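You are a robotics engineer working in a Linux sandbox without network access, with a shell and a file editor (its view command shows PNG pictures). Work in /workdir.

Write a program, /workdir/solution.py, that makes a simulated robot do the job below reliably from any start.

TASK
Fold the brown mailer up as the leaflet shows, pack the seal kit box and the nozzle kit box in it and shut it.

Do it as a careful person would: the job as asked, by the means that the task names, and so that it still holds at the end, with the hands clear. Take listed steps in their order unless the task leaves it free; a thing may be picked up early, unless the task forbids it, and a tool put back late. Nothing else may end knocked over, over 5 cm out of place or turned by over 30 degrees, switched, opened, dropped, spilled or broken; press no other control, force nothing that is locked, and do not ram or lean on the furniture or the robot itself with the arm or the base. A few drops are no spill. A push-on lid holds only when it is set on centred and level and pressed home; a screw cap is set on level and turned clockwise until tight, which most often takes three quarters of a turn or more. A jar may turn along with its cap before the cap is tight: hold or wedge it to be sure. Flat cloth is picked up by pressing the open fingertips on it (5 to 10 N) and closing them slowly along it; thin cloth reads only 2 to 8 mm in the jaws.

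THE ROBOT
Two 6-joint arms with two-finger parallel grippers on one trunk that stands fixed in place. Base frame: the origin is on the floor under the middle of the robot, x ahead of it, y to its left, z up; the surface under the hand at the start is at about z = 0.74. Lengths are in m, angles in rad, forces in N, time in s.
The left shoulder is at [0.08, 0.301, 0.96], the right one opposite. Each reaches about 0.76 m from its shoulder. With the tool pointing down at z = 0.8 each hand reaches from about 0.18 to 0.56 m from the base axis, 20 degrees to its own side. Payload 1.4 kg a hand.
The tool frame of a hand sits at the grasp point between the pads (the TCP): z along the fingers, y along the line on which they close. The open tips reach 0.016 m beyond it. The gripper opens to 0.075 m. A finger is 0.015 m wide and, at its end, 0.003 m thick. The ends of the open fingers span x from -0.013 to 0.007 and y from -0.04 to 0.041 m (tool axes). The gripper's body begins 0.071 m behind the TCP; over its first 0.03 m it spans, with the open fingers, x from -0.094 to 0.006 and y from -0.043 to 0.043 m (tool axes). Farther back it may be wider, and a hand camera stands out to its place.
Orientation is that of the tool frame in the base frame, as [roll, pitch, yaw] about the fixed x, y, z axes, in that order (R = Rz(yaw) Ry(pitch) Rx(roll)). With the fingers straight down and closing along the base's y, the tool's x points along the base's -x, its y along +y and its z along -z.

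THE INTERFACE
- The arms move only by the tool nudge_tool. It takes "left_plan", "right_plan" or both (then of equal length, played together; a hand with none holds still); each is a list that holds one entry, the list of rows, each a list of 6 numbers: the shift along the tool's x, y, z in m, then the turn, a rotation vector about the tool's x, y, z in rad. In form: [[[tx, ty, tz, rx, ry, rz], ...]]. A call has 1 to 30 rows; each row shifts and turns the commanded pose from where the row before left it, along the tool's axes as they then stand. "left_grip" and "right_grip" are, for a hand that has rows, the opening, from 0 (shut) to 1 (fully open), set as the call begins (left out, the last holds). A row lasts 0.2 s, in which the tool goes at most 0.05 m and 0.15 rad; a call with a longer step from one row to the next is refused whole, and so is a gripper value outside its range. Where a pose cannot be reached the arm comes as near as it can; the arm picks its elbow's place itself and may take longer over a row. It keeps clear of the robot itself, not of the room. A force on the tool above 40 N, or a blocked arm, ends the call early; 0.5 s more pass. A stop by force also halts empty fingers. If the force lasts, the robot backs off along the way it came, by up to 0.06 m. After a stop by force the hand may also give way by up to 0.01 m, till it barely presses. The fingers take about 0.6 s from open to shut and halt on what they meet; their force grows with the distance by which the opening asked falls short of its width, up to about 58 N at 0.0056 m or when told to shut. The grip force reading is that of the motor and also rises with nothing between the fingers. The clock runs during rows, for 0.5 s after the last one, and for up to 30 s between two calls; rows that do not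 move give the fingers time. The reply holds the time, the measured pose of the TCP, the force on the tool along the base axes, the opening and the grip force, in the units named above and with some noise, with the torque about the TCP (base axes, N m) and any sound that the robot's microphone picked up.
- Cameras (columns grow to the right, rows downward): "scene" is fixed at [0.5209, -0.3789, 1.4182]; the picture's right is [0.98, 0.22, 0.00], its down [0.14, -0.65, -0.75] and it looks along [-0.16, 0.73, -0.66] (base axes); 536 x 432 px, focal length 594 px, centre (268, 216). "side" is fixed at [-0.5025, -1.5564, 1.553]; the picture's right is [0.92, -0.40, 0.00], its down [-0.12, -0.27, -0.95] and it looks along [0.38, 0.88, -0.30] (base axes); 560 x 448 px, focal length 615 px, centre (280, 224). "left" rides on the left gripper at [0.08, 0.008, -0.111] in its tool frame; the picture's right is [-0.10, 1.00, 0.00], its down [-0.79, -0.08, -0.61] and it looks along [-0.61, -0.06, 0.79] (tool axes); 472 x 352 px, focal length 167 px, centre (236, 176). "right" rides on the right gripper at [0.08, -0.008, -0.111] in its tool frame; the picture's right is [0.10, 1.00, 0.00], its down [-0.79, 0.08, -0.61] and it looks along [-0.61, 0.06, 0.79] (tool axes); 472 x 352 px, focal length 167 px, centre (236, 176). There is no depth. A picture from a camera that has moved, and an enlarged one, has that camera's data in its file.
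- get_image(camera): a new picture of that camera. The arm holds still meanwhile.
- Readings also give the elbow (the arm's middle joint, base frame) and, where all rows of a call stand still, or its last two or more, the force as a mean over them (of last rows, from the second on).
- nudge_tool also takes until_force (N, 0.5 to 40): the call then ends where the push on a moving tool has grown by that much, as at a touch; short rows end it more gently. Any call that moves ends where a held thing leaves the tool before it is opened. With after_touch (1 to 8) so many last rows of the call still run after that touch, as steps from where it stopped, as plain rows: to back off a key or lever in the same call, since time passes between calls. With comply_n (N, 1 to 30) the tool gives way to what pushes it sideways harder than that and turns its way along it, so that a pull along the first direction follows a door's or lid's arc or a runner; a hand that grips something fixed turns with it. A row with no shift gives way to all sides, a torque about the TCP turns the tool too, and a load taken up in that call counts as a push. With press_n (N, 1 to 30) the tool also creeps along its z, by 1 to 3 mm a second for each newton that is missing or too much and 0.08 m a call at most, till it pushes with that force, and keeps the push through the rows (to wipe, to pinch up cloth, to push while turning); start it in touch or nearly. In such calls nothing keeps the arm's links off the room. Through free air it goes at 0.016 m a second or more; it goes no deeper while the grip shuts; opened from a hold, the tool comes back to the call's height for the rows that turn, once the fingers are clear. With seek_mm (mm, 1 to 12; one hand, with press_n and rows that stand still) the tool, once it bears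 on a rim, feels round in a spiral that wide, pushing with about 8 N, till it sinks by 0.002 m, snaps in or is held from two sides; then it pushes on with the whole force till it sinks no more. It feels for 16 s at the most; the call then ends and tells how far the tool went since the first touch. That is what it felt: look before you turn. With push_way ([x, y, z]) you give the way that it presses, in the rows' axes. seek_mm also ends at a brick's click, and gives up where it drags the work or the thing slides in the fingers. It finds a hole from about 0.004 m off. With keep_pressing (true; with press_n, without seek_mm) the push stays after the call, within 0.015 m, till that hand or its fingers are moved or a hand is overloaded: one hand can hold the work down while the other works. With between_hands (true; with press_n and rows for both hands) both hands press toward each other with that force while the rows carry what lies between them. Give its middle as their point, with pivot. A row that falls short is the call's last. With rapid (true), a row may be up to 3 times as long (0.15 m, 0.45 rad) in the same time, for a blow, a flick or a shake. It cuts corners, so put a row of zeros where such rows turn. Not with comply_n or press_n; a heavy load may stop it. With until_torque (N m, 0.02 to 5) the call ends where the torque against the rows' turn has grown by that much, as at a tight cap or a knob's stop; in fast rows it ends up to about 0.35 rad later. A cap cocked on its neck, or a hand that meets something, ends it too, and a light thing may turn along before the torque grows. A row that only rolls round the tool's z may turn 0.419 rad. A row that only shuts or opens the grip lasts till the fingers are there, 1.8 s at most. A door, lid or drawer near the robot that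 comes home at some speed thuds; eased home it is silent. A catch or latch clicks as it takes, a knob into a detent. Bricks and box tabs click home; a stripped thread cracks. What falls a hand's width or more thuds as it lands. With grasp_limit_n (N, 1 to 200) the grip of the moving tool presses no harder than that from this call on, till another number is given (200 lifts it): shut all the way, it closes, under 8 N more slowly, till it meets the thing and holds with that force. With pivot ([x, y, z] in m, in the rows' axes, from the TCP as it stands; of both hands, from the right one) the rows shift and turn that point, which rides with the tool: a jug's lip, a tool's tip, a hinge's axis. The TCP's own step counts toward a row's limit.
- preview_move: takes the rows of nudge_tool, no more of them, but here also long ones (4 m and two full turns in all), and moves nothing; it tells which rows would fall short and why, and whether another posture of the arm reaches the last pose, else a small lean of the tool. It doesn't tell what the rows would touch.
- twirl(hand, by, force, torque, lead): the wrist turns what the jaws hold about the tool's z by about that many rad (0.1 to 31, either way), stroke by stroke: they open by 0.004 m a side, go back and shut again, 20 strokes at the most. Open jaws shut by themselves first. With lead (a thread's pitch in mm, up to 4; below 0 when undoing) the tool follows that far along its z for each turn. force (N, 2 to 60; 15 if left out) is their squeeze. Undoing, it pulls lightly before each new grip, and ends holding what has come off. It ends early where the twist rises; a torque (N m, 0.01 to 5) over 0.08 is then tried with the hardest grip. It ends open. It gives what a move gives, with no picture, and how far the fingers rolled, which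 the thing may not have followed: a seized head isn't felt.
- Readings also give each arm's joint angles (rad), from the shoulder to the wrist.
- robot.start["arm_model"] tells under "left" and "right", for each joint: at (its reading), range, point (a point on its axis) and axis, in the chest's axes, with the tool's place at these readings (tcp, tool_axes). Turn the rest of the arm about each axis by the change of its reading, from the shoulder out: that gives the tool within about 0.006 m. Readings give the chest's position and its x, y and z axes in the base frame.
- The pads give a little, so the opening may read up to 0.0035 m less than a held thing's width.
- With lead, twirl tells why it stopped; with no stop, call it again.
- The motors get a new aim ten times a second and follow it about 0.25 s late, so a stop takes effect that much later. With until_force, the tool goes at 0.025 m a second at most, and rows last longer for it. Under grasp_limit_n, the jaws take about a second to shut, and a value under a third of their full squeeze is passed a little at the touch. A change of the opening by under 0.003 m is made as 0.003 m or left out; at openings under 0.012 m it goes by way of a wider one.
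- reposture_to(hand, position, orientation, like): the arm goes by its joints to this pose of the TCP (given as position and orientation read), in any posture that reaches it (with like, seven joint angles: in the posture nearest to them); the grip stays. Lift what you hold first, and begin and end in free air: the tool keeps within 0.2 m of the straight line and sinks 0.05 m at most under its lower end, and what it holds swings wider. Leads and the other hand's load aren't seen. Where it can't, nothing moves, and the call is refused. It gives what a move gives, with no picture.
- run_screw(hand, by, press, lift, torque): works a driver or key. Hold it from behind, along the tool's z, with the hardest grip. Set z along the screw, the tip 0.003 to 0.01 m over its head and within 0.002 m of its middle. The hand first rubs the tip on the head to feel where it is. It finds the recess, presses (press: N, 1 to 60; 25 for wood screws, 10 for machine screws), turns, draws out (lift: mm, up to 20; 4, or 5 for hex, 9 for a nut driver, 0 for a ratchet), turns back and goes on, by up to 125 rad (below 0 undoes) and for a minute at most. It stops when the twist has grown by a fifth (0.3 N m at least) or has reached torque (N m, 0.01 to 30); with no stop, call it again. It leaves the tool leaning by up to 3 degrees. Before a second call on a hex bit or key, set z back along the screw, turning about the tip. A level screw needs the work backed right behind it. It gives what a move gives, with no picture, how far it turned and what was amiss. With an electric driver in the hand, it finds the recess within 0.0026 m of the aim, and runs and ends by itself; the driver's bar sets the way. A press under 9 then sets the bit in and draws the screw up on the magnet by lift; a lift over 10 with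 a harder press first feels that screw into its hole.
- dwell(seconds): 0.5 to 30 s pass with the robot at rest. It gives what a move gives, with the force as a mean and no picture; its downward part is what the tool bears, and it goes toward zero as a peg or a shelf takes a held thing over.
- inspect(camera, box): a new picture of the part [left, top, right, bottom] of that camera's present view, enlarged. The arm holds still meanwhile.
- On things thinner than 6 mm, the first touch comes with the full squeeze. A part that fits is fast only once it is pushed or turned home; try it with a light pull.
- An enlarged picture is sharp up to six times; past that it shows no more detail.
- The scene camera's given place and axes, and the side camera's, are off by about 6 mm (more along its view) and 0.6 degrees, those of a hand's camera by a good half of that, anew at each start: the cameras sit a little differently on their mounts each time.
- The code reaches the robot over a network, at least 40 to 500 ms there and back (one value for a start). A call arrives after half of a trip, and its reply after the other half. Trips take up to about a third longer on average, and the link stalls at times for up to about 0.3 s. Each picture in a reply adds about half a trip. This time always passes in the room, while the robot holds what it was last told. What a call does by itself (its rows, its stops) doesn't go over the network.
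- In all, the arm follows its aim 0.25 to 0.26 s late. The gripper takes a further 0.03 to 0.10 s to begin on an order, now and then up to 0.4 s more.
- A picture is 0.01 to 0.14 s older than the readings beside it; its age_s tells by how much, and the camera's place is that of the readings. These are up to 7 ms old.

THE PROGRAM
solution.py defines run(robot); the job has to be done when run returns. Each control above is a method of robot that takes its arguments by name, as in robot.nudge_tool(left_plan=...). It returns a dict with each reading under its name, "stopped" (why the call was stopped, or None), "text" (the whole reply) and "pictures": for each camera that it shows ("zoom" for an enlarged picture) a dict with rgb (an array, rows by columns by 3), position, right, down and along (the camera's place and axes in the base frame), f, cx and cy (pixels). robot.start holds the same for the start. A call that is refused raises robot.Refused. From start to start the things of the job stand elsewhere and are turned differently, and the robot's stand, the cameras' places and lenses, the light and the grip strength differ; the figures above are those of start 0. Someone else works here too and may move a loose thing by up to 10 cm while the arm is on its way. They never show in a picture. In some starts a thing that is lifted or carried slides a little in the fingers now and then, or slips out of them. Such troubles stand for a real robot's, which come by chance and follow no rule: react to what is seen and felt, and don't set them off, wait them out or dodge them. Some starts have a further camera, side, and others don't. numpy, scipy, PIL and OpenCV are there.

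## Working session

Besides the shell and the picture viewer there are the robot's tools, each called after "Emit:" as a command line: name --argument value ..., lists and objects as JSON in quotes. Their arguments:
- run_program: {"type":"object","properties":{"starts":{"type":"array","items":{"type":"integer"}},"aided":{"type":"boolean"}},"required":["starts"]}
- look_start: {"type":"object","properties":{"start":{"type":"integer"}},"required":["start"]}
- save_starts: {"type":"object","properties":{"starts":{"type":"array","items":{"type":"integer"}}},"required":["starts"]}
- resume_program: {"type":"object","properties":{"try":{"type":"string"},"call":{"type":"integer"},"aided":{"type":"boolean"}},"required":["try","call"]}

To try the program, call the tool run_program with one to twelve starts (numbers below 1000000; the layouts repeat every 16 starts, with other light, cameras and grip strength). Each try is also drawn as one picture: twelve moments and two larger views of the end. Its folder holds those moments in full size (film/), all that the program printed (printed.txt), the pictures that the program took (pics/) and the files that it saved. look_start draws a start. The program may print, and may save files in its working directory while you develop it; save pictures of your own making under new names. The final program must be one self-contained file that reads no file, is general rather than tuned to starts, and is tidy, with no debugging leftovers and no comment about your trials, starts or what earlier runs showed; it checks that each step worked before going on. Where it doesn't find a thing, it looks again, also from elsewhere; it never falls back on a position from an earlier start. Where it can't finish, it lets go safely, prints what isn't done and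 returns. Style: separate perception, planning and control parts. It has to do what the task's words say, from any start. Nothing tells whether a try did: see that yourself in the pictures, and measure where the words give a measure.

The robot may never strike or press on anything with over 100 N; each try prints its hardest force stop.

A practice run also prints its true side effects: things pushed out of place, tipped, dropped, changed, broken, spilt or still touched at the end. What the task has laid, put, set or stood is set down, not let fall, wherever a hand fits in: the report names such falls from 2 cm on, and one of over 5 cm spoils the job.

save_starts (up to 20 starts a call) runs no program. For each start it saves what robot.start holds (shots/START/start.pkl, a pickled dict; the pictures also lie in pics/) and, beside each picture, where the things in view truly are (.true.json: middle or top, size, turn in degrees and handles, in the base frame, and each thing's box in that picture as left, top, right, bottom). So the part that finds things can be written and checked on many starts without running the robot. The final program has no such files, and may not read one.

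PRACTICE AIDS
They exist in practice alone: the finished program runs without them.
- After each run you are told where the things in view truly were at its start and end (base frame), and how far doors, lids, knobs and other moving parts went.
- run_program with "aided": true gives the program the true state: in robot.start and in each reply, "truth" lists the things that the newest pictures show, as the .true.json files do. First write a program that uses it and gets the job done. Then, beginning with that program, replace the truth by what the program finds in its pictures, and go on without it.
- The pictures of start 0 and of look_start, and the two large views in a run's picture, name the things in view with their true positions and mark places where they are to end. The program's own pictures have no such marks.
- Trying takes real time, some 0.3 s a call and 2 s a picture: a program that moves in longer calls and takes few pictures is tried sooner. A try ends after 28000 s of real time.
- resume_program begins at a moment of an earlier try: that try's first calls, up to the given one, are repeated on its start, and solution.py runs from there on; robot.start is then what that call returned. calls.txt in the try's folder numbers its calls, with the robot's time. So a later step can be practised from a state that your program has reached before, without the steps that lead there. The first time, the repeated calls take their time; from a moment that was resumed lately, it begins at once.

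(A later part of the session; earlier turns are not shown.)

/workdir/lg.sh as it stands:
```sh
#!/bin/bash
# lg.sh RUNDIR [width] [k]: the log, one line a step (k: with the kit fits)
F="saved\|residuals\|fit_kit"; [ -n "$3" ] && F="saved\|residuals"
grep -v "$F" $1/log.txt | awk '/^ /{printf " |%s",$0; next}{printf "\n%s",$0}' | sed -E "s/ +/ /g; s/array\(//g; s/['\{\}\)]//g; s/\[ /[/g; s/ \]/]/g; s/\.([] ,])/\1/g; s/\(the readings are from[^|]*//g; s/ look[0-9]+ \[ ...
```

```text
truly, at the end (base frame, m): brown mailer middle [0.36, 0.154, 0.741], turned -70.0 degrees; seal kit box middle [0.358, 0.156, 0.753], turned 112.0 degrees; brown mailer inside top [0.364, 0.156, 0.743], turned -70.0 degrees; nozzle kit box middle [0.354, 0.155, 0.773], turned -69.0 degrees; port cap middle [0.372, -0.259, 0.751], turned -90.0 degrees; port cap middle [0.372, -0.197, 0.751], turned -90.0 degrees; port cap middle [0.372, -0.321, 0.751], turned -90.0 degrees; port cap middle [0.372, -0.135, 0.751], turned -90.0 degrees; port cap middle [0.372, -0.383, 0.751], turned -90.0 degrees; outlet valve middle [0.44, -0.373, 0.753], turned -90.0 degrees; port cap middle [0.372, -0.073, 0.751], turned -90.0 degrees; inlet valve middle [0.44, -0.083, 0.753], turned -90.0 degrees; outlet valve middle [0.5, -0.373, 0.753], turned -65.0 degrees; inlet valve middle [0.5, -0.083, 0.753], turned -65.0 degrees; outlet valve middle [0.56, -0.373, 0.753], turned -40.0 degrees; inlet valve middle [0.56, -0.083, 0.753], turned -40.0 degrees
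truly, parts that move: brown mailer left front ear turns from 90 (shut) to 0 (open) degrees: -0 at the start, -20.4 to 162 on the way, 89.4 at the end; brown mailer front wall turns from 90 (shut) to 0 (open) degrees: 0 at the start, 0 to 145.5 on the way, 89.2 at the end; brown mailer right lid wing turns from 90 (shut) to 0 (open) degrees: 0 at the start, 0 to 154.3 on the way, 92 at the end; brown mailer right back ear turns from 90 (shut) to 0 (open) degrees: 0 at the start, -17.8 to 149.8 on the way, 89.5 at the end; brown mailer right inner wall turns from 90 (shut) to 0 (open) degrees: -0 at the start, -0.1 to 110.2 on the way, 90.1 at the end; brown mailer right wall top turns from 90 (shut) to 0 (open) degrees: -0 at the start, -0.1 to 99.3 on the way, 89.2 at the end; brown mailer right outer wall turns from 90 (shut) to 0 (open) degrees: -0 at the start, -0.1 to 90.4 on the way, 89.6 at the end; brown mailer right front ear turns from 90 (shut) to 0 (open) degrees: -0 at the start, -20.4 to 158.7 on the way, 89.4 at the end
raising the front flap: a move ended early: stopped in row 4 (left hand): the force on the tool passed its limit at 40 N (the readings are from after the stop); the commanded pose is now the measured one
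raising the front flap: the front flap did not come up
raising the tuck flap: the tuck flap did not come up

start 114: the program ran to its end; ended at 1390 s after 589 calls; force stops 1, the hardest at 40 N; side effects: none; picture: runs/105_start114/film.png
truly, at the start (base frame, m): brown mailer middle [0.31, 0.203, 0.741], turned -176.0 degrees; seal kit box middle [0.425, 0.413, 0.75], turned 139.0 degrees; brown mailer inside top [0.31, 0.199, 0.743], turned -176.0 degrees; nozzle kit box middle [0.364, -0.089, 0.75], turned 3.0 degrees; brown mailer right lid wing middle [0.222, 0.032, 0.741], turned to 0.0 degrees (shut 90.0, open 0.0); brown mailer lid middle [0.322, 0.039, 0.741], turned to -0.0 degrees (shut 90.0, open 0.0); brown mailer tuck flap middle [0.327, -0.038, 0.741], turned to -0.0 degrees (shut 90.0, open 0.0); brown mailer right back ear middle [0.208, 0.114, 0.741], turned to 0.0 degrees (shut 90.0, open 0.0); brown mailer back wall middle [0.316, 0.12, 0.741], turned to -0.0 degrees (shut 90.0, open 0.0); brown mailer left lid wing middle [0.422, 0.047, 0.741], turned to 0.0 degrees (shut 90.0, open 0.0); brown mailer right outer wall middle [0.19, 0.194, 0.741], turned to -0.0 degrees (shut 90.0, open 0.0); brown mailer left back ear middle [0.423, 0.13, 0.741], turned to 0.0 degrees (shut 90.0, open 0.0); port cap middle [0.322, -0.173, 0.751], turned -90.0 degrees; inlet valve middle [0.39, -0.183, 0.753], turned -90.0 degrees; brown mailer left outer wall middle [0.429, 0.212, 0.741], turned to -0.0 degrees (shut 90.0, open 0.0); brown mailer right front ear middle [0.196, 0.276, 0.741], turned to -0.0 degrees (shut 90.0, open 0.0)
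truly, at the end (base frame, m): brown mailer middle [0.391, 0.088, 0.742], turned -43.0 degrees; seal kit box middle [0.387, 0.443, 0.75], turned 103.0 degrees; brown mailer inside top [0.393, 0.091, 0.743], turned -43.0 degrees; nozzle kit box middle [0.368, -0.104, 0.75], turned 8.0 degrees; inlet valve middle [0.45, -0.183, 0.753], turned -65.0 degrees; inlet valve middle [0.39, -0.183, 0.753], turned -90.0 degrees; inlet valve middle [0.51, -0.183, 0.753], turned -40.0 degrees; port cap middle [0.322, -0.235, 0.751], turned -90.0 degrees; port cap middle [0.322, -0.297, 0.751], turned -90.0 degrees; port cap middle [0.322, -0.173, 0.751], turned -90.0 degrees; port cap middle [0.322, -0.359, 0.751], turned -90.0 degrees; brown mailer left lid wing middle [0.365, 0.208, 0.853], turned to 0.4 degrees (shut 90.0, open 0.0); brown mailer left inner wall middle [0.252, 0.216, 0.742], turned to 0.1 degrees (shut 90.0, open 0.0); port cap middle [0.322, -0.421, 0.751], turned -90.0 degrees; leaflet middle [0.709, -0.278, 0.873], turned -90.0 degrees; brown mailer right front ear middle [0.427, -0.031, 0.769], turned to 0.2 degrees (shut 90.0, open 0.0)
truly, parts that move: brown mailer right lid wing turns from 90 (shut) to 0 (open) degrees: 0 at the start, 0 to 0.5 on the way, 0.3 at the end; brown mailer lid turns from 90 (shut) to 0 (open) degrees: -0 at the start, -0.1 to 16.4 on the way, 4.8 at the end; brown mailer tuck flap turns from 90 (shut) to 0 (open) degrees: -0 at the start, -36.6 to 138.7 on the way, -0.1 at the end; brown mailer right back ear turns from 90 (shut) to 0 (open) degrees: 0 at the start, -6 to 0.6 on the way, -0.9 at the end; brown mailer back wall turns from 90 (shut) to 0 (open) degrees: -0 at the start, -0.1 to 138.7 on the way, 77.9 at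 the end; brown mailer left lid wing turns from 90 (shut) to 0 (open) degrees: 0 at the start, 0 to 0.6 on the way, 0.4 at the end; brown mailer right outer wall turns from 90 (shut) to 0 (open) degrees: -0 at the start, -0.1 to 0.7 on the way, 0 at the end; brown mailer left back ear turns from 90 (shut) to 0 (open) degrees: 0 at the start, -1.3 to 0.3 on the way, -0.9 at the end
raising the front flap: the front flap did not come up
raising the front flap: a move ended early: stopped in row 5 (left hand): the force on the tool passed its limit at 40 N (the readings are from after the stop); the commanded pose is now the measured one
raising the tuck flap: the tuck flap did not come up
raising the tuck flap: the tuck flap did not come up

start 118: the program ran to its end; ended at 1981 s after 985 calls; force stops 1, the hardest at 40 N; side effects: none; picture: runs/105_start118/film.png
truly, at the start (base frame, m): brown mailer middle [0.46, -0.192, 0.741], turned -107.0 degrees; seal kit box middle [0.728, -0.091, 0.75], turned 170.0 degrees; brown mailer inside top [0.464, -0.193, 0.743], turned -107.0 degrees; nozzle kit box middle [0.366, -0.459, 0.75], turned 64.0 degrees; port cap middle [0.124, -0.544, 0.751], turned -135.0 degrees; inlet valve middle [0.295, -0.554, 0.753], turned -110.0 degrees; inlet valve middle [0.252, -0.511, 0.753], turned -135.0 degrees; port cap middle [0.168, -0.5, 0.751], turned -135.0 degrees; port cap middle [0.08, -0.588, 0.751], turned -135.0 degrees; inlet valve middle [0.337, -0.596, 0.753], turned -85.0 degrees; port cap middle [0.211, -0.456, 0.751], turned -135.0 degrees; brown mailer left front ear middle [0.413, -0.066, 0.741], turned to -0.0 degrees (shut 90.0, open 0.0); brown mailer front wall middle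 [0.381, -0.169, 0.741], turned to 0.0 degrees (shut 90.0, open 0.0); outlet valve middle [0.132, -0.801, 0.753], turned -85.0 degrees; leaflet middle [0.411, -0.804, 0.873], turned -135.0 degrees; brown mailer left outer wall middle [0.495, -0.077, 0.741], turned to -0.0 degrees (shut 90.0, open 0.0)
truly, at the end (base frame, m): brown mailer middle [0.398, -0.157, 0.741], turned -109.0 degrees; seal kit box middle [0.394, -0.162, 0.753], turned -109.0 degrees; brown mailer inside top [0.401, -0.159, 0.743], turned -109.0 degrees; nozzle kit box middle [0.396, -0.156, 0.773], turned 71.0 degrees; inlet valve middle [0.295, -0.554, 0.753], turned -110.0 degrees; inlet valve middle [0.252, -0.511, 0.753], turned -135.0 degrees; inlet valve middle [0.337, -0.596, 0.753], turned -85.0 degrees; port cap middle [0.211, -0.456, 0.751], turned -135.0 degrees; port cap middle [0.168, -0.5, 0.751], turned -135.0 degrees; port cap middle [0.124, -0.544, 0.751], turned -135.0 degrees; brown mailer right wall top middle [0.37, -0.238, 0.805], turned to 87.7 degrees (shut 90.0, open 0.0); brown mailer right outer wall middle [0.369, -0.241, 0.773], turned to 89.6 degrees (shut 90.0, open 0.0); brown mailer right back ear middle [0.396, -0.247, 0.771], turned to 89.5 degrees (shut 90.0, open 0.0); brown mailer right inner wall middle [0.371, -0.234, 0.774], turned to 91.6 degrees (shut 90.0, open 0.0); brown mailer right front ear middle [0.342, -0.228, 0.772], turned to 89.5 degrees (shut 90.0, open 0.0); brown mailer right lid wing middle [0.374, -0.229, 0.779], turned to 92.8 degrees (shut 90.0, open 0.0)
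truly, parts that move: brown mailer left front ear turns from 90 (shut) to 0 (open) degrees: -0 at the start, -23.9 to 158.7 on the way, 89.5 at the end; brown mailer front wall turns from 90 (shut) to 0 (open) degrees: 0 at the start, 0 to 146.7 on the way, 89.2 at the end; brown mailer left outer wall turns from 90 (shut) to 0 (open) degrees: -0 at the start, -0.1 to 90.5 on the way, 89.6 at the end; brown mailer right inner wall turns from 90 (shut) to 0 (open) degrees: -0 at the start, -0 to 110.8 on the way, 91.6 at the end; brown mailer right wall top turns from 90 (shut) to 0 (open) degrees: -0 at the start, -0 to 98.9 on the way, 87.7 at the end; brown mailer right back ear turns from 90 (shut) to 0 (open) degrees: 0 at the start, -24.8 to 156.3 on the way, 89.5 at the end; brown mailer right outer wall turns from 90 (shut) to 0 (open) degrees: -0 at the start, -0 to 90.5 on the way, 89.6 at the end; brown mailer right front ear turns from 90 (shut) to 0 (open) degrees: -0 at the start, -23.9 to 163.5 on the way, 89.5 at the end
raising the front flap: a move ended early: stopped in row 4 (right hand): the force on the tool passed its limit at 40 N (the readings are from after the stop); the commanded pose is now the measured one
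raising the tuck flap: the tuck flap did not come up
raising the tuck flap: the tuck flap did not come up
shutting the lid: the tuck flap has not gone in
shutting the lid: the tuck flap has not gone in
shutting the lid: the tuck flap has not gone in

start 126: the program ran to its end; ended at 2025 s after 943 calls; force stops 0; side effects: head leaflet is still touched; picture: runs/105_start126/film.png
truly, at the start (base frame, m): brown mailer middle [0.284, -0.12, 0.741], turned -137.0 degrees; seal kit box middle [0.557, -0.045, 0.75], turned 123.0 degrees; brown mailer inside top [0.286, -0.123, 0.743], turned -137.0 degrees; nozzle kit box middle [0.236, -0.332, 0.75], turned -7.0 degrees; brown mailer left front ear middle [0.306, 0.013, 0.741], turned to -0.0 degrees (shut 90.0, open 0.0); brown mailer front wall middle [0.227, -0.06, 0.741], turned to 0.0 degrees (shut 90.0, open 0.0); brown mailer left outer wall middle [0.371, -0.038, 0.741], turned to -0.0 degrees (shut 90.0, open 0.0); brown mailer left wall top middle [0.396, -0.014, 0.741], turned to -0.0 degrees (shut 90.0, open 0.0); brown mailer left inner wall middle [0.421, 0.009, 0.741], turned to -0.0 degrees (shut 90.0, open 0.0); brown mailer right lid wing middle [0.324, -0.309, 0.741], turned to 0.0 degrees (shut 90.0, open 0.0); inlet valve middle [0.189, -0.448, 0.753], turned -110.0 degrees; inlet valve middle [0.231, -0.49, 0.753], turned -85.0 degrees; brown mailer right back ear middle [0.262, -0.254, 0.741], turned to 0.0 degrees (shut 90.0, open 0.0); brown mailer left back ear middle [0.418, -0.106, 0.741], turned to 0.0 degrees (shut 90.0, open 0.0); brown mailer right front ear middle [0.15, -0.135, 0.741], turned to -0.0 degrees (shut 90.0, open 0.0); brown mailer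 lid middle [0.397, -0.24, 0.741], turned to -0.0 degrees (shut 90.0, open 0.0)
truly, at the end (base frame, m): brown mailer middle [0.339, -0.016, 0.741], turned -89.0 degrees; seal kit box middle [0.338, -0.015, 0.753], turned 90.0 degrees; brown mailer inside top [0.343, -0.016, 0.743], turned -89.0 degrees; nozzle kit box middle [0.337, -0.018, 0.773], turned 90.0 degrees; inlet valve middle [0.231, -0.49, 0.753], turned -85.0 degrees; inlet valve middle [0.189, -0.448, 0.753], turned -110.0 degrees; brown mailer right outer wall middle [0.341, -0.105, 0.773], turned to 89.6 degrees (shut 90.0, open 0.0); brown mailer right wall top middle [0.341, -0.102, 0.805], turned to 85.7 degrees (shut 90.0, open 0.0); brown mailer right back ear middle [0.369, -0.101, 0.771], turned to 89.5 degrees (shut 90.0, open 0.0); brown mailer right front ear middle [0.311, -0.102, 0.772], turned to 89.4 degrees (shut 90.0, open 0.0); brown mailer right inner wall middle [0.341, -0.098, 0.774], turned to 93.6 degrees (shut 90.0, open 0.0); brown mailer right lid wing middle [0.342, -0.092, 0.779], turned to 92.8 degrees (shut 90.0, open 0.0); leaflet middle [0.659, -0.329, 0.873], turned -125.0 degrees; leaflet middle [0.3, -0.706, 0.873], turned -136.0 degrees; brown mailer left wall top middle [0.338, 0.069, 0.804], turned to 91.4 degrees (shut 90.0, open 0.0); brown mailer left back ear middle [0.367, 0.069, 0.771], turned to 89.5 degrees (shut 90.0, open 0.0)
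truly, parts that move: brown mailer left front ear turns from 90 (shut) to 0 (open) degrees: -0 at the start, -20.4 to 156.3 on the way, 89.4 at the end; brown mailer front wall turns from 90 (shut) to 0 (open) degrees: 0 at the start, 0 to 145.4 on the way, 89.2 at the end; brown mailer left outer wall turns from 90 (shut) to 0 (open) degrees: -0 at the start, -0.1 to 90.5 on the way, 89.6 at the end; brown mailer left wall top turns from 90 (shut) to 0 (open) degrees: -0 at the start, -0 to 98.6 on the way, 91.4 at the end; brown mailer left inner wall turns from 90 (shut) to 0 (open) degrees: -0 at the start, -0.1 to 110.7 on the way, 88 at the end; brown mailer right lid wing turns from 90 (shut) to 0 (open) degrees: 0 at the start, 0 to 155.6 on the way, 92.8 at the end; brown mailer right back ear turns from 90 (shut) to 0 (open) degrees: 0 at the start, -21 to 147.9 on the way, 89.5 at the end; brown mailer left back ear turns from 90 (shut) to 0 (open) degrees: 0 at the start, -21 to 154.7 on the way, 89.5 at the end
raising the tuck flap: the tuck flap did not come up
creasing the front wall: the right hand has no clear way in or out

start 112: the program ran to its end; ended at 2882 s after 1367 calls; force stops 1, the hardest at 40 N; side effects: none; picture: runs/105_start112/film.png
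truly, at the start (base frame, m): brown mailer middle [0.406, 0.284, 0.741], turned -25.0 degrees; seal kit box middle [0.231, 0.576, 0.75], turned 82.0 degrees; brown mailer inside top [0.408, 0.288, 0.743], turned -25.0 degrees; nozzle kit box middle [0.239, 0.028, 0.75], turned 35.0 degrees; port cap middle [0.322, -0.073, 0.751], turned -90.0 degrees; inlet valve middle [0.39, -0.083, 0.753], turned -90.0 degrees; port cap middle [0.322, -0.135, 0.751], turned -90.0 degrees; inlet valve middle [0.45, -0.083, 0.753], turned -65.0 degrees; port cap middle [0.322, -0.197, 0.751], turned -90.0 degrees; brown mailer left inner wall middle [0.235, 0.363, 0.741], turned to -0.0 degrees (shut 90.0, open 0.0); brown mailer front wall middle [0.372, 0.209, 0.741], turned to 0.0 degrees (shut 90.0, open 0.0); brown mailer left wall top middle [0.266, 0.349, 0.741], turned to -0.0 degrees (shut 90.0, open 0.0); brown mailer left back ear middle [0.343, 0.403, 0.741], turned to 0.0 degrees (shut 90.0, open 0.0); brown mailer left front ear middle [0.274, 0.255, 0.741], turned to -0.0 degrees (shut 90.0, open 0.0); brown mailer left lid wing middle [0.384, 0.475, 0.741], turned to 0.0 degrees (shut 90.0, open 0.0); inlet valve middle [0.51, -0.083, 0.753], turned -40.0 degrees
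truly, at the end (base frame, m): brown mailer middle [0.369, 0.192, 0.741], turned -72.0 degrees; seal kit box middle [0.366, 0.188, 0.753], turned -71.0 degrees; brown mailer inside top [0.373, 0.193, 0.743], turned -72.0 degrees; nozzle kit box middle [0.367, 0.184, 0.773], turned -72.0 degrees; port cap middle [0.322, -0.321, 0.751], turned -90.0 degrees; port cap middle [0.322, -0.259, 0.751], turned -90.0 degrees; port cap middle [0.322, -0.383, 0.751], turned -90.0 degrees; outlet valve middle [0.39, -0.373, 0.753], turned -90.0 degrees; port cap middle [0.322, -0.197, 0.751], turned -90.0 degrees; outlet valve middle [0.45, -0.373, 0.753], turned -65.0 degrees; port cap middle [0.322, -0.135, 0.751], turned -90.0 degrees; outlet valve middle [0.51, -0.373, 0.753], turned -40.0 degrees; inlet valve middle [0.39, -0.083, 0.753], turned -90.0 degrees; port cap middle [0.322, -0.073, 0.751], turned -90.0 degrees; inlet valve middle [0.45, -0.081, 0.753], turned -65.0 degrees; inlet valve middle [0.51, -0.083, 0.753], turned -40.0 degrees
truly, parts that move: brown mailer left inner wall turns from 90 (shut) to 0 (open) degrees: -0 at the start, -0 to 108.4 on the way, 91 at the end; brown mailer front wall turns from 90 (shut) to 0 (open) degrees: 0 at the start, 0 to 146.8 on the way, 89.2 at the end; brown mailer left wall top turns from 90 (shut) to 0 (open) degrees: -0 at the start, -0 to 98.3 on the way, 88.3 at the end; brown mailer left back ear turns from 90 (shut) to 0 (open) degrees: 0 at the start, -9.3 to 150.3 on the way, 89.4 at the end; brown mailer left front ear turns from 90 (shut) to 0 (open) degrees: -0 at the start, -24.1 to 161.6 on the way, 89.4 at the end; brown mailer left lid wing turns from 90 (shut) to 0 (open) degrees: 0 at the start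, 0 to 148.4 on the way, 89.1 at the end; brown mailer right front ear turns from 90 (shut) to 0 (open) degrees: -0 at the start, -24.1 to 156.5 on the way, 89.4 at the end; brown mailer left outer wall turns from 90 (shut) to 0 (open) degrees: -0 at the start, -0.1 to 90.5 on the way, 89.6 at the end
raising the front flap: the front flap did not come up
raising the tuck flap: the tuck flap did not come up
raising the tuck flap: the tuck flap did not come up
rolling in the right side wall: a move ended early: stopped in row 5 (right hand): the force on the tool passed its limit at 40 N (the readings are from after the stop); the commanded pose is now the measured one

start 117: the program ran to its end; ended at 1708 s after 830 calls; force stops 0; side effects: none; picture: runs/105_start117/film.png
truly, at the start (base frame, m): brown mailer middle [0.436, -0.169, 0.741], turned -129.0 degrees; seal kit box middle [0.695, -0.013, 0.75], turned 29.0 degrees; brown mailer inside top [0.439, -0.172, 0.743], turned -129.0 degrees; nozzle kit box middle [0.397, -0.498, 0.75], turned -132.0 degrees; brown mailer right inner wall middle [0.318, -0.317, 0.741], turned to -0.0 degrees (shut 90.0, open 0.0); brown mailer right wall top middle [0.339, -0.29, 0.741], turned to -0.0 degrees (shut 90.0, open 0.0); brown mailer right outer wall middle [0.361, -0.263, 0.741], turned to -0.0 degrees (shut 90.0, open 0.0); brown mailer right back ear middle [0.433, -0.304, 0.741], turned to 0.0 degrees (shut 90.0, open 0.0); brown mailer right front ear middle [0.305, -0.202, 0.741], turned to -0.0 degrees (shut 90.0, open 0.0); port cap middle [0.211, -0.456, 0.751], turned -135.0 degrees; inlet valve middle [0.252, -0.511, 0.753], turned -135.0 degrees; brown mailer right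 lid wing middle [0.502, -0.35, 0.741], turned to 0.0 degrees (shut 90.0, open 0.0); inlet valve middle [0.295, -0.554, 0.753], turned -110.0 degrees; port cap middle [0.168, -0.5, 0.751], turned -135.0 degrees; brown mailer back wall middle [0.501, -0.221, 0.741], turned to -0.0 degrees (shut 90.0, open 0.0); brown mailer front wall middle [0.372, -0.117, 0.741], turned to 0.0 degrees (shut 90.0, open 0.0)
truly, at the end (base frame, m): brown mailer middle [0.406, -0.144, 0.741], turned -120.0 degrees; seal kit box middle [0.4, -0.145, 0.753], turned 59.0 degrees; brown mailer inside top [0.41, -0.146, 0.743], turned -120.0 degrees; nozzle kit box middle [0.401, -0.143, 0.773], turned -120.0 degrees; inlet valve middle [0.337, -0.596, 0.753], turned -85.0 degrees; inlet valve middle [0.295, -0.554, 0.753], turned -110.0 degrees; inlet valve middle [0.252, -0.511, 0.753], turned -135.0 degrees; port cap middle [0.211, -0.456, 0.751], turned -135.0 degrees; port cap middle [0.168, -0.5, 0.751], turned -135.0 degrees; leaflet middle [0.411, -0.804, 0.873], turned -135.0 degrees; port cap middle [0.124, -0.544, 0.751], turned -135.0 degrees; brown mailer right back ear middle [0.388, -0.232, 0.771], turned to 89.5 degrees (shut 90.0, open 0.0); brown mailer right wall top middle [0.363, -0.218, 0.805], turned to 88.6 degrees (shut 90.0, open 0.0); brown mailer right outer wall middle [0.362, -0.221, 0.773], turned to 89.6 degrees (shut 90.0, open 0.0); brown mailer right inner wall middle [0.365, -0.215, 0.774], turned to 90.8 degrees (shut 90.0, open 0.0); port cap middle [0.08, -0.588, 0.751], turned -135.0 degrees
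truly, parts that move: brown mailer right inner wall turns from 90 (shut) to 0 (open) degrees: -0 at the start, -0 to 109.9 on the way, 90.8 at the end; brown mailer right wall top turns from 90 (shut) to 0 (open) degrees: -0 at the start, -0 to 99.1 on the way, 88.6 at the end; brown mailer right outer wall turns from 90 (shut) to 0 (open) degrees: -0 at the start, -0.1 to 90.4 on the way, 89.6 at the end; brown mailer right back ear turns from 90 (shut) to 0 (open) degrees: 0 at the start, -22.3 to 150.9 on the way, 89.5 at the end; brown mailer right front ear turns from 90 (shut) to 0 (open) degrees: -0 at the start, -27 to 162.7 on the way, 89.5 at the end; brown mailer right lid wing turns from 90 (shut) to 0 (open) degrees: 0 at the start, 0 to 156.8 on the way, 93.5 at the end; brown mailer back wall turns from 90 (shut) to 0 (open) degrees: -0 at the start, -0.1 to 145.9 on the way, 91.2 at the end; brown mailer front wall turns from 90 (shut) to 0 (open) degrees: 0 at the start, 0 to 147.8 on the way, 89.2 at the end
raising the tuck flap: the tuck flap did not come up

start 127: the program ran to its end; ended at 1737 s after 861 calls; force stops 0; side effects: none; picture: runs/105_start127/film.png
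truly, at the start (base frame, m): brown mailer middle [0.471, -0.102, 0.741], turned -106.0 degrees; seal kit box middle [0.745, 0.119, 0.75], turned 130.0 degrees; brown mailer inside top [0.475, -0.103, 0.743], turned -106.0 degrees; nozzle kit box middle [0.462, -0.394, 0.75], turned 1.0 degrees; inlet valve middle [0.373, -0.49, 0.753], turned -85.0 degrees; inlet valve middle [0.33, -0.448, 0.753], turned -110.0 degrees; leaflet middle [0.446, -0.698, 0.873], turned -135.0 degrees; inlet valve middle [0.288, -0.405, 0.753], turned -135.0 degrees; outlet valve middle [0.168, -0.695, 0.753], turned -85.0 degrees; port cap middle [0.159, -0.438, 0.751], turned -135.0 degrees; outlet valve middle [0.125, -0.653, 0.753], turned -110.0 degrees; port cap middle [0.115, -0.482, 0.751], turned -135.0 degrees; port cap middle [0.203, -0.394, 0.751], turned -135.0 degrees; port cap middle [0.071, -0.525, 0.751], turned -135.0 degrees; port cap middle [0.247, -0.35, 0.751], turned -135.0 degrees; port cap middle [0.028, -0.569, 0.751], turned -135.0 degrees
truly, at the end (base frame, m): brown mailer middle [0.377, -0.11, 0.741], turned 131.0 degrees; seal kit box middle [0.376, -0.111, 0.753], turned -50.0 degrees; brown mailer inside top [0.374, -0.112, 0.743], turned 131.0 degrees; inlet valve middle [0.373, -0.49, 0.753], turned -85.0 degrees; inlet valve middle [0.33, -0.448, 0.753], turned -110.0 degrees; inlet valve middle [0.288, -0.405, 0.753], turned -135.0 degrees; leaflet middle [0.446, -0.698, 0.873], turned -135.0 degrees; port cap middle [0.247, -0.35, 0.751], turned -135.0 degrees; brown mailer left back ear middle [0.412, -0.192, 0.771], turned to 89.5 degrees (shut 90.0, open 0.0); brown mailer left wall top middle [0.433, -0.174, 0.804], turned to 91.0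 degrees (shut 90.0, open 0.0); brown mailer left outer wall middle [0.435, -0.176, 0.773], turned to 89.6 degrees (shut 90.0, open 0.0); brown mailer left inner wall middle [0.431, -0.171, 0.774], turned to 88.4 degrees (shut 90.0, open 0.0); brown mailer left lid wing middle [0.425, -0.167, 0.779], turned to 95.8 degrees (shut 90.0, open 0.0); brown mailer left front ear middle [0.455, -0.154, 0.772], turned to 89.4 degrees (shut 90.0, open 0.0); brown mailer right front ear middle [0.343, -0.026, 0.772], turned to 89.4 degrees (shut 90.0, open 0.0); brown mailer back wall middle [0.339, -0.143, 0.773], turned to 91.2 degrees (shut 90.0, open 0.0)
truly, parts that move: brown mailer right inner wall turns from 90 (shut) to 0 (open) degrees: -0 at the start, -0.1 to 108.5 on the way, 85.7 at the end; brown mailer right wall top turns from 90 (shut) to 0 (open) degrees: -0 at the start, -0.1 to 98.2 on the way, 93.7 at the end; brown mailer right outer wall turns from 90 (shut) to 0 (open) degrees: -0 at the start, -0.1 to 90.5 on the way, 89.6 at the end; brown mailer right back ear turns from 90 (shut) to 0 (open) degrees: 0 at the start, -21.1 to 156 on the way, 89.5 at the end; brown mailer right front ear turns from 90 (shut) to 0 (open) degrees: -0 at the start, -24.7 to 157.3 on the way, 89.4 at the end; brown mailer left front ear turns from 90 (shut) to 0 (open) degrees: -0 at the start, -24.7 to 163.6 on the way, 89.4 at the end; brown mailer left wall top turns from 90 (shut) to 0 (open) degrees: -0 at the start, -0 to 98.2 on the way, 91 at the end; brown mailer left inner wall turns from 90 (shut) to 0 (open) degrees: -0 at the start, -0 to 109.6 on the way, 88.4 at the end
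raising the front flap: the front flap did not come up
raising the tuck flap: the tuck flap did not come up
```

```bash
cd /workdir; for d in runs/105_*; do echo "$d $(grep -E 'FINISHED|ABORT' $d/log.txt | head -1 | cut -c1-100) $(grep '^took' $d/log.txt)"; done; ./lg.sh runs/105_start115 2500 | awk '/STEP (packing|drawing)/{p=1} p' | sed -E 's/\[[0-9]+\] //g' | tail -16 | cut -c1-2300; tail -12 runs/105_start115/log.txt | cut -c1-200
```

```text
runs/105_start112 FINISHED took 3298.72
runs/105_start114 ABORT creasing the front wall did not work took 1606.9
runs/105_start115 ABORT the mailer is not in sight took 2370.85
runs/105_start116 FINISHED took 2354.94
runs/105_start117 FINISHED took 1987.16
runs/105_start118 FINISHED took 2306.08
runs/105_start121 FINISHED took 2146.27
runs/105_start122 FINISHED took 2144.64
runs/105_start124 FINISHED took 2297.46
runs/105_start126 FINISHED took 2425.15
runs/105_start127 FINISHED took 2140.35
runs/105_start98 ABORT rolling in the left side wall did not work took 2815.08
STEP moving the mailer left 0.1 x=-28.0 flip=-1.0 pitch=0.0 | part L err[1.5 1.1 0.9] w2.6 | part L err[1.8 1.5 1.3] w2.6 | eased L err[1.9 1.3 0.9] w3.0 | @747 ag=0.92/586 dM=[1.8 2.3 -0.1] tuck=1 rt-4 ri+4
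STEP packing the nozzle kit box right 2.5
TROUBLE the nozzle kit box has been moved | trouble R err[-0.7 -1.4 2.7] w74.6 dM=[-0.5 -0.4 0.1] rt=94 ri=86 | @759 ag=0.92/583 dM=[-0.1 -0.1 0.1] rt-4 ri+4 | places 5522 5138 tried 1 rough 0.95 best 1.52 packing the nozzle kit box
MOVE [302.6 -78.9 -30] [302.6 -78.9 -30]
STEP packing the nozzle kit box right 1.5 | grasped R err[1.3 -0.4 2.2] w41.6 | over R err[2.8 -3.2 0.9] w41.6 | placed R err[2.8 -1.5 1.7] w41.6 | @782 ag=0.92/585 dM=[0.1 -0.1 -0.1] rt-4 ri+4 | places 8123 3848 tried 21 rough 0.12 best 3.86 folding the right wing
MOVE [302.6 -79 -30] [360 -100 -70]
STEP moving the mailer right 0.1 x=28.0 flip=-1.0 pitch=0.0 | part R err[0.1 2.5 3.8] w2.6 | ! 794 the right forearm leant on something, up to 11 N | part R err[-9.1 1.6 5.7] w2.6 | ! 795 the right forearm leant on something, up to 9 N | eased R err[-6.8 2.2 4.5] w5.0 | ! 796 the right forearm leant on something, up to 5 N | @804 ag=0.93/722 dM=[-17.4 -8.9 9.2] tuck=6 rt-4 ri+4
STEP moving the mailer right 0.1 x=28.0 flip=-1.0 pitch=0.0 | ! 810 the right forearm leant on something, up to 5 N | ! 811 the right forearm leant on something, up to 5 N | part R err[-2.4 5.9 8.4] w2.6 | ! 812 the right forearm leant on something, up to 7 N | part R err[-5.5 7.8 8.1] w2.6 | ! 813 the right forearm leant on something, up to 6 N | eased R err[-5.2 7.9 7.8] w3.6 | ! 814 the right forearm leant on something, up to 6 N | ! 815 the right forearm leant on something, up to 4 N | @821 ag=0.94/737 dM=[-15.3 4.7 5.3] tuck=9 ri+4
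STEP moving the mailer right 0.1 x=-28.0 flip=1.0 pitch=0.0 | part R err[-2.3 2.6 2.3] w2.6 | part R err[-3.4 3.3 2.4] w2.6 | eased R err[-3.5 3.2 2] w3.0 | @839 ag=0.88/751 dM=[-4.1 4.3 0.6] front=87 tuck=6 ri+4 | @842 ag=0.88/751 dM=[-0 0 -0] ri+4
STEP folding the left wing left 0.6 spot=[-119 156] follow=0.0 | held L err[2.3 8.2 7.3] w0.0 R err[0.5 1.7 3.1] w2.6 | @866 ag=0.73/620 dM=[0.6 2.3 -0.8] front=90 lid=2 tuck=8 lw=90 ri+4 | @869 ag=0.74/645 dM=[0.1 -0.2 -0.1] tuck=4 ri+4 | @874 ag=0.86/699 dM=[-0.1 0.1 0.2] tuck=-7 ri+4
STEP folding the right wing right 1.7 spot=[119 156] follow=0.0 | held L err[0.4 1.5 1.3] w2.6 R err[1 7.2 4.8] w0.0 | @899 ag=0.89/708 dM=[0.7 2.5 0] rw=92 | places 8494 6200 tried 1 rough 0.0 best 3.25 shutting the lid
MOVE [367.5 -94.1 -70.1] [367.5 -94.1 -70.1]
STEP shutting the lid left 1.7 x=-20.0 flip=1.0 pitch=20.0 | 1,-6 lag [-0.9 -5] lead [0 0 0] L err[0.7 0.9 5.1] w42.6 | 20,6 lag [-1.3 -1.6] lead [-0.4 -2 0] L err[1.9 1.6 3.7] w55.8 | 16,25 lag [-0.7 1.4] lead [-0.9 -2.7 0] L err[1.5 1.7 1.3] w55.4 | 8,45 lag [1.1 -3.3] lead [-1.2 -2.1 0] L err[1 0 5.5] w55.4 | 2,62 lag [0.9 -4.3] lead [-0.7 -3.4 0] L err[0.8 -0.4 7.8] w55.4 | -2,80 lag [1.3 -2.1] lead [-0.4 -5.1 0] L err[0.5 -1.1 7.4] w55.4 | 0,94 lag [1.3 8.7] lead [0.2 -6 0] L err[1.1 -1.4 -2.8] w55.4 | seen 3,105 ag=0.91/383/1.1 dy=2 true 5,105 r40 r2[6.4 -13.6] | 2,106 lag [3 -0.5] lead [0.7 -2.5 0] L err[0.6 -0.3 -0.7] w55.8 | seen 4,120 ag=0.95/384/1.3 dy=-1 true 5,121 r42 r2[-39.2 -12.4] | 4,116 lag [-0.7 -0.4] lead [-0.5 -2.7 0] L err[0.5 1.8 -3.5] w52.8 | seen 7,123 ag=0.95/376/1.5 dy=-0 true 8,124 r43 r2[-41.6 -1.9] | 8,118 lag [-3.3 5.8] lead [0.7 -2.8 0] L err[0.5 2.7 -2.6] w43.2 | seen 17,115 ag=0.96/331/1.5 dy=-1 true 15,128 r45 r2[-42.6 -0.1] | 20,120 lag [-3.9 4.2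] lead [-0.4 -0.5 0] L err[0.9 4.2 -3.6] w42.6 | seen 19,135 ag=0.96/263/1.2 dy=-12 true 18,138 r54 r2[-44.5 2.7] | 35,120 lag [-4.7 0.9] lead [-1.1 1.2 0.7] L err[-1.5 5.9 -1.9] w39.3 | 47,120 lag [-18.6 -3.6] lead [9 1.5 0.7] L err[0.8 9.4 2.6] w40.3 | 55,120 lag [-9.1 -6.3] lead [1.5 0.1 0.7] L err[0.4 7.4 6.6] w40.3 | 63,120 lag [-6.8 -7.8] lead [-2.1 -2.4 0.7] L err[0.7 8.6 10.7] w40.6 | 68,118 lag [-5.9 -10.2] lead [-4.8 -5.5 0.7] L err[0.9 10.1 16.6] w43.2 | 70,101 lag [-10.5 -9.5] lead [-7.2 -9.6 0.7] L err[1.2 18.5 17.2] w46.9 | 72,100 lag [-16.8 -7.7] lead [-11.4 -13.4 0.7] L err[1.7 28.7 18.4] w51.2 | 75,98 lag [-7.6 -2.6] lead [-15 -15 0.7] L err[4.9 22.8 15.6] w54.5 | 79,96 lag [-9.5 -2.7] lead [-15 -15 0.7] L err[5 24.6 14.9] w62.4 | 85,92 lag [-8.9 -5.9] lead [-15 -15 0.7] L err[5.8 24 18.2] w68.3 | 92,88 lag [-8.8 -12.4] lead [-15 -15 0.7] L err[6 23.9 24.7] w68.3 | risen (13.191799124773127, 1.7236061495934343 L err[-6.8 2.8 -10.7] w69.0 | seen 84,77 ag=0.11/27/6.5 dy=-21 true 8,120 r82 r2[-36.2 13.7] | settled left 12.05 1.61 | settled left 24.1 5.68 | @947 ag=0.00/0 dM=[65.5 39.6 -6.2] lid=92 tuck=88 lid+61 tuck-45 | ! 952 heard: thud, thud | settled left 13.78 4.28 | @955 ag=0.00/0 dM=[-11.8 -50.2 6.6] | @964 ag=0.00/0 dM=[-37.3 -29.4 -2.1] | @973 ag=0.00/0 dM=[48
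ABORT the mailer is not in sight
took 2370.85

   settled left 12.05 1.61
   settled left 24.1 5.68
   look82 [947] t=2278 ag=0.00/0 dM=[65.5 39.6 -6.2] lid=92 tuck=88 ERR [ 133.3 -388.1  -53.6] lid+61 tuck-45
   ! 952 heard: thud, thud
   settled left 13.78 4.28
   look83 [955] t=2297 ag=0.00/0 dM=[-11.8 -50.2   6.6]  ERR [163.4 122.7  67.6] 
   look84 [964] t=2320 ag=0.00/0 dM=[-37.3 -29.4  -2.1]  ERR [207.6  74.3  89.9] 
   look85 [973] t=2344 ag=0.00/0 dM=[48.8  1.6 -8.1]  ERR [239.9  34.5  52.4] 
   look86 [981] t=2363 ag=0.00/0 dM=[-24.3 -12.9  -6. ]  ERR [206.  -52.6  66.4] 
   ASKEW 0.0
ABORT the mailer is not in sight
took 2370.85
```

View /workdir/runs/105_start115/film.png

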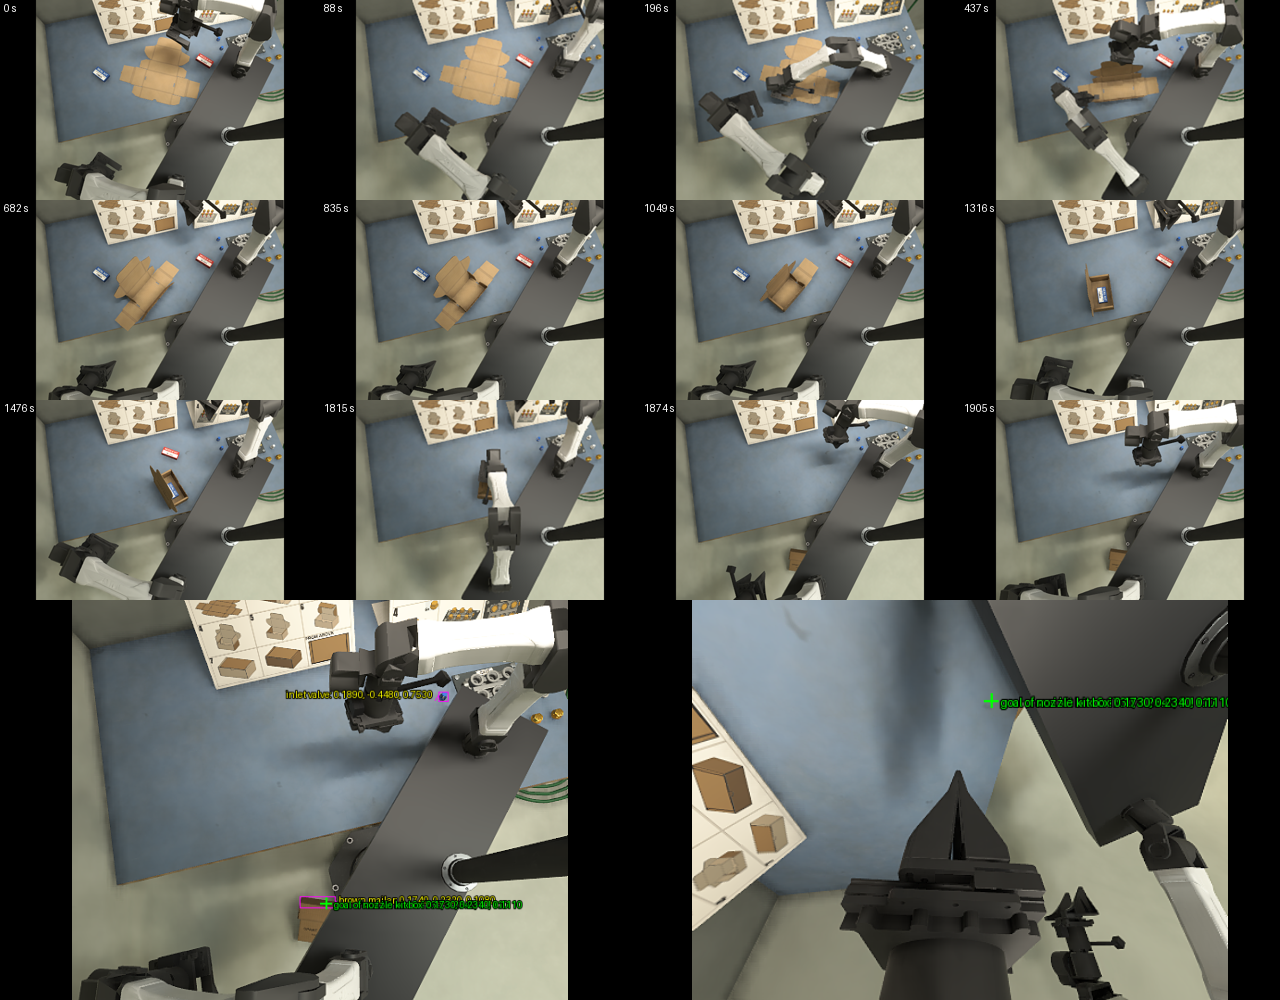

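```bash
cd /workdir; ./tl.sh runs/105_start118 | grep "STEP\|seen\|look\|TROU" | sed -E 's/ [LR] err\[[^]]*\]//g' | cut -c1-200; ls runs/105_start115/pics | grep png | awk -F_ '$1>=912 && $1<=948' | tr '\n' ' '; sed -n '/^class Curl/,/^class Reopen/p' p/g_strokes.py; grep -n "def watch" -A14 p/i_hands.py
```

```text
STEP shutting the lid right 0.8 x=0.0 flip=-1.0 pitch=10.0
 [834] lost w55.7 seen 4,21 ag=0.94/338/1.4 dy=2 true 6,104 r38 r2[4.8 -15.2]
TROUBLE the tuck flap has not gone in seen 7,11 ag=0.94/301/1.3 dy=-1 true 7,44 r64 r2[76. -35.9]
 look71 [847] t=2057 ag=0.88/717 dM=[-0.5 0.1 -0.4] lid=7 tuck=44 rw=96 ERR [-0.3 0.8 -0.3] 
STEP shutting the lid right 1.3 x=0.0 flip=-1.0 pitch=10.0
 [861] lost w55.7 seen 8,9 ag=0.93/355/1.4 dy=1 true 8,99 r31 r2[8.6 -22.3]
TROUBLE the tuck flap has not gone in seen 8,13 ag=0.93/332/1.3 dy=0 true 7,44 r63 r2[75.7 -37.2]
 look74 [874] t=2093 ag=0.89/729 dM=[-0.9 -0.3 -0.3] ERR [-0.1 0.7 -0.2] 
STEP shutting the lid right 2.1 x=0.0 flip=-1.0 pitch=20.0
 [888] 2,106 lag [14.2 -2.9] lead [-0.5 0.4 0.] w55.7 seen 6,99 ag=0.88/314/0.8 dy=1 true 7,99 r34 r2[10.5 -19.]
 [891] 4,116 lag [6.3 1.8] lead [4.2 -0.8 0.] w52.9 seen 6,115 ag=0.94/395/0.8 dy=-0 true 7,116 r32 r2[-33.7 -18.9]
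 [894] 8,118 lag [-6.7 -1.5] lead [7.1 -0.1 0.] w43.1 seen 9,117 ag=0.96/407/0.9 dy=0 true 10,119 r32 r2[-35.8 -8.]
 [897] 20,120 lag [-5. 0.7] lead [4.4 -0.7 0.] w42.5 seen 14,120 ag=0.98/379/1.2 dy=-0 true 13,125 r45 r2[-40. 0.2]
 [900] lost w42.7 seen 27,31 ag=0.92/331/2.2 dy=-0 true 24,128 r49 r2[-40. 1.6]
TROUBLE the tuck flap has not gone in seen 12,114 ag=0.89/302/1.3 dy=-4 true 10,71 r67 r2[24.4 -6.3]
 look81 [913] t=2163 ag=0.84/695 dM=[-0.9 2.7 -0.5] lid=12 tuck=69 ERR [-0.4 0.6 -0.4] 
 look82 [916] t=2167 ag=0.84/698 dM=[-0. 0. 0.] ERR [-0.4 0.7 -0.3] 
STEP opening the lid again right 1.6 lean=20.0 flip=-1.0 pitch=-10.0
 look83 [939] t=2229 ag=0.88/767 dM=[0.5 0.6 0.1] lid=-5 rw=96 ERR [-0.3 1. -0.3] 
STEP shutting the lid right 0.9 x=0.0 flip=-1.0 pitch=10.0
 [951] 2,106 lag [-3.3 -5.2] lead [-0.4 -0.1 0.] w56.1 seen 1,103 ag=0.90/353/0.8 dy=0 true 0,104 r42 r2[10.3 -9.9]
 [954] 4,116 lag [-9. -4.6] lead [-1.9 -2.2 0.] w52.1 seen 0,119 ag=0.97/360/0.9 dy=-0 true 0,122 r42 r2[-34.9 -13.2]
 [957] 8,118 lag [-4.4 4.1] lead [-5.4 -4.1 0.] w43.3 seen 4,120 ag=0.99/362/1.0 dy=0 true 2,124 r47 r2[-40.2 0.3]
 [960] 20,120 lag [-1.9 2.7] lead [-7.2 -2.4 0.] w41.6 seen 17,117 ag=0.95/330/1.1 dy=-1 true 14,126 r47 r2[-41. 1.5]
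 [963] 35,120 lag [-0.1 -0.4] lead [-7.3 -1.3 0.] w41.6 seen 28,115 ag=0.85/282/1.4 dy=-7 true 27,127 r48 r2[-39.9 2.]
 look90 [984] t=2305 ag=0.92/698 dM=[-0.6 0.4 -0.5] lid=92 tuck=88 lw=91 rw=91 ERR [-0.2 -0.3 -0.3] seen 108,88 ag=0.99/358/15.0 dy=-6 true 91,88 r-75 r2[-52.5 -71.]
912_zoom.png 913_zoom.png 914_zoom.png 917_zoom.png 918_zoom.png 919_zoom.png 924_zoom.png 925_zoom.png 943_zoom.png 944_zoom.png 945_zoom.png class Curl:
    """One station of the stroke that shuts the lid."""
    lid: float
    tuck: float
    lean: float             # of the hand, its body toward the front
    gap: float              # between the second finger and the lid; once that finger presses alone, the opening
    back: float = 0         # the force toward the back wall
    down: float = 0


@dataclass
class Tuck(Step):
    """One hand shuts the lid. The back of one finger buckles the tuck flap forward and its tip presses it under.

    The other finger closes in on the lid, and the wedge between them is led down till the flap is inside the front wall.
    The first finger then lets go, and the second presses the lid home.
    """
    name = "shutting the lid"
    REACH = 42              # from the flap's crease to the fingertip
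    RELEASE = 68            # the lid's angle beyond which the second finger presses on it alone
    SLOPE = 15

    def needs(self):
        return [Reopen("lid"), Wing("left wing"), Wing("right wing")]

    def stations(self):
        curl = [Curl(*station) for station in (
            (20, 6, 55, 75, -.3, .5), (16, 25, 75, 75, .6, 2.2), (8, 45, 75, 75, .8, 2), (2, 62, 75, 75, .8, 1.9), (-2, 80, 75, 75, .9, 2),
            (0, 94, 55, 60, 1.1, 2.6), (2, 106, 20, 25, 1.3, 3.2), (4, 116, -16, 10, 1.3, 3.6)) if station[1] >= min(self.angles["tuck"], 110)]
        lower = [Curl(lid, tuck, lid - 27, -1, back, 3.3) for lid, tuck, back in (
            (8, 118, .4), (20, 120, 0), (35, 120, -.5), (47, 120, -.5), (55, 120, -.5), (63, 120, -.5))]
        press = [Curl(lid, tuck, lean, gap, -1 * (lid < 80), down) for lid, tuck, lean, gap, down in (
            (68, 118, 36, 0, 3), (70, 101, 22, 46, 3.5), (72, 100, 10, 50, 4), (75, 98, 2, 54, 5), (79, 96, 0, 62, 6), (85, 92, 0, 70, 6.5), (92, 88, 0, 70, 7))]
        return [replace(curl[0], lid=self.angles["lid"], tuck=self.angles["tuck"], back=0, down=0)] + curl + lower + press

    def state(self, station):
        wings = {side + " wing": max(self.angles[side + " wing"], 90 if station.lid > 20 else 0) for side in SIDES}
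        return {**self.angles, **wings, "lid": station.lid, "tuck": station.tuck}

    def spot(self, angles):
        """The point of the tuck flap that is under the fingertip."""
        return apply(panel_poses(angles)["tuck"], (0, TUCK_Y + self.REACH, 0))

    def tool(self, notes, station, lift=0.0):
        """The hand's pose, its opening, and the point of it that bears on the card."""
        poses, flip, lean, finger = panel_poses(self.state(station)), np.asarray(notes["flip"]), station.lean, -1
        if station.lid > self.RELEASE:
            spot, opening, finger = apply(poses["lid"], (0, TUCK_Y - self.REACH, 0)), station.gap, 1
        else:
            slope, beyond = max(lean + 9.5 - station.lid - station.tuck, 0), TUCK_END - TUCK_Y - self.REACH
            spot = apply(poses["tuck"], (0, TUCK_END - beyond * cos(slope), -beyond * sin(slope))) + TIP_THICKNESS * sin(max(lean, 0)) * Z
            across = apply(inverse(poses["lid"]), spot)[2] / max(cos(station.lid - lean), .1)
            opening = min(across + station.gap, 56)
        at = np.stack([TIP_HALF_WIDTH * np.sign(notes["pitch"]), finger * flip * opening / 2, 0 * flip], -1)
        axes = turn(X, lean) @ turn(Z, 90 - 90 * flip) @ TOOL_DOWN @ turn(Y, -notes["pitch"])
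        return pose(spot + np.multiply.outer(notes["x"], X) + lift * Z) @ axes @ pose(-at), opening, at

    def strokes(self):
        notes = dict(zip(("x", "flip", "pitch"), grid((-20, 0, 20), (1, -1), range(-30, 31, 10))))
        stations = self.stations()
        stations = [(stations[0], 14)] + [(station, 0) for station in stations] + [(stations[-1], 70)]
        tools, openings, _ = zip(*(self.tool(notes, *station) for station in stations))
        return Strokes(np.stack(tools, 1), openings, [self.state(station) for station, _ in stations],
                       (notes["pitch"] / 20) ** 2 + (notes["x"] / 30) ** 2, held=("tuck", "lid", "front"), notes=notes)

    def outcome(self):
        return SHUT

    def done(self, scene):
        return scene.angles["lid"] > 70 and scene.angles["lid"] + scene.angles["tuck"] > 164


class Reopen(Sweep):
252:    def watch(self, hand, guesses):
253-        """Sees how the lid and the tuck flap stand while a hand is at them. Tells how well the pictures agree with that."""
254-        scene = self.scene
255-        views = [self.eyes.view(name, apply(scene.mailer, card_points(guesses[0]))) for name in ("scene", OTHER[hand])]
256-        fit = follow_lid(views, scene.mailer, guesses)
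257-        agreement = fit.agreement if fit.count > 100 else min(fit.agreement, .8)
258-        self.watched(views, guesses, fit)  #D
259-        scene.mailer = fit.mailer if agreement > self.SURE else scene.mailer
260-        scene.angles = scene.angles | {name: (fit.angles if agreement > self.SURE else guesses[0])[name] for name in ("lid", "tuck")}
261-        return agreement
262-
263-    def curl(self, tuck, choice, station, lead):
264-        """Goes to a station and puts right what the pictures show of the flap, or else the readings of the hand.
265-
266-        `lead` is kept up to date with how far the hand has to aim off, and how much it has to shut further.
```

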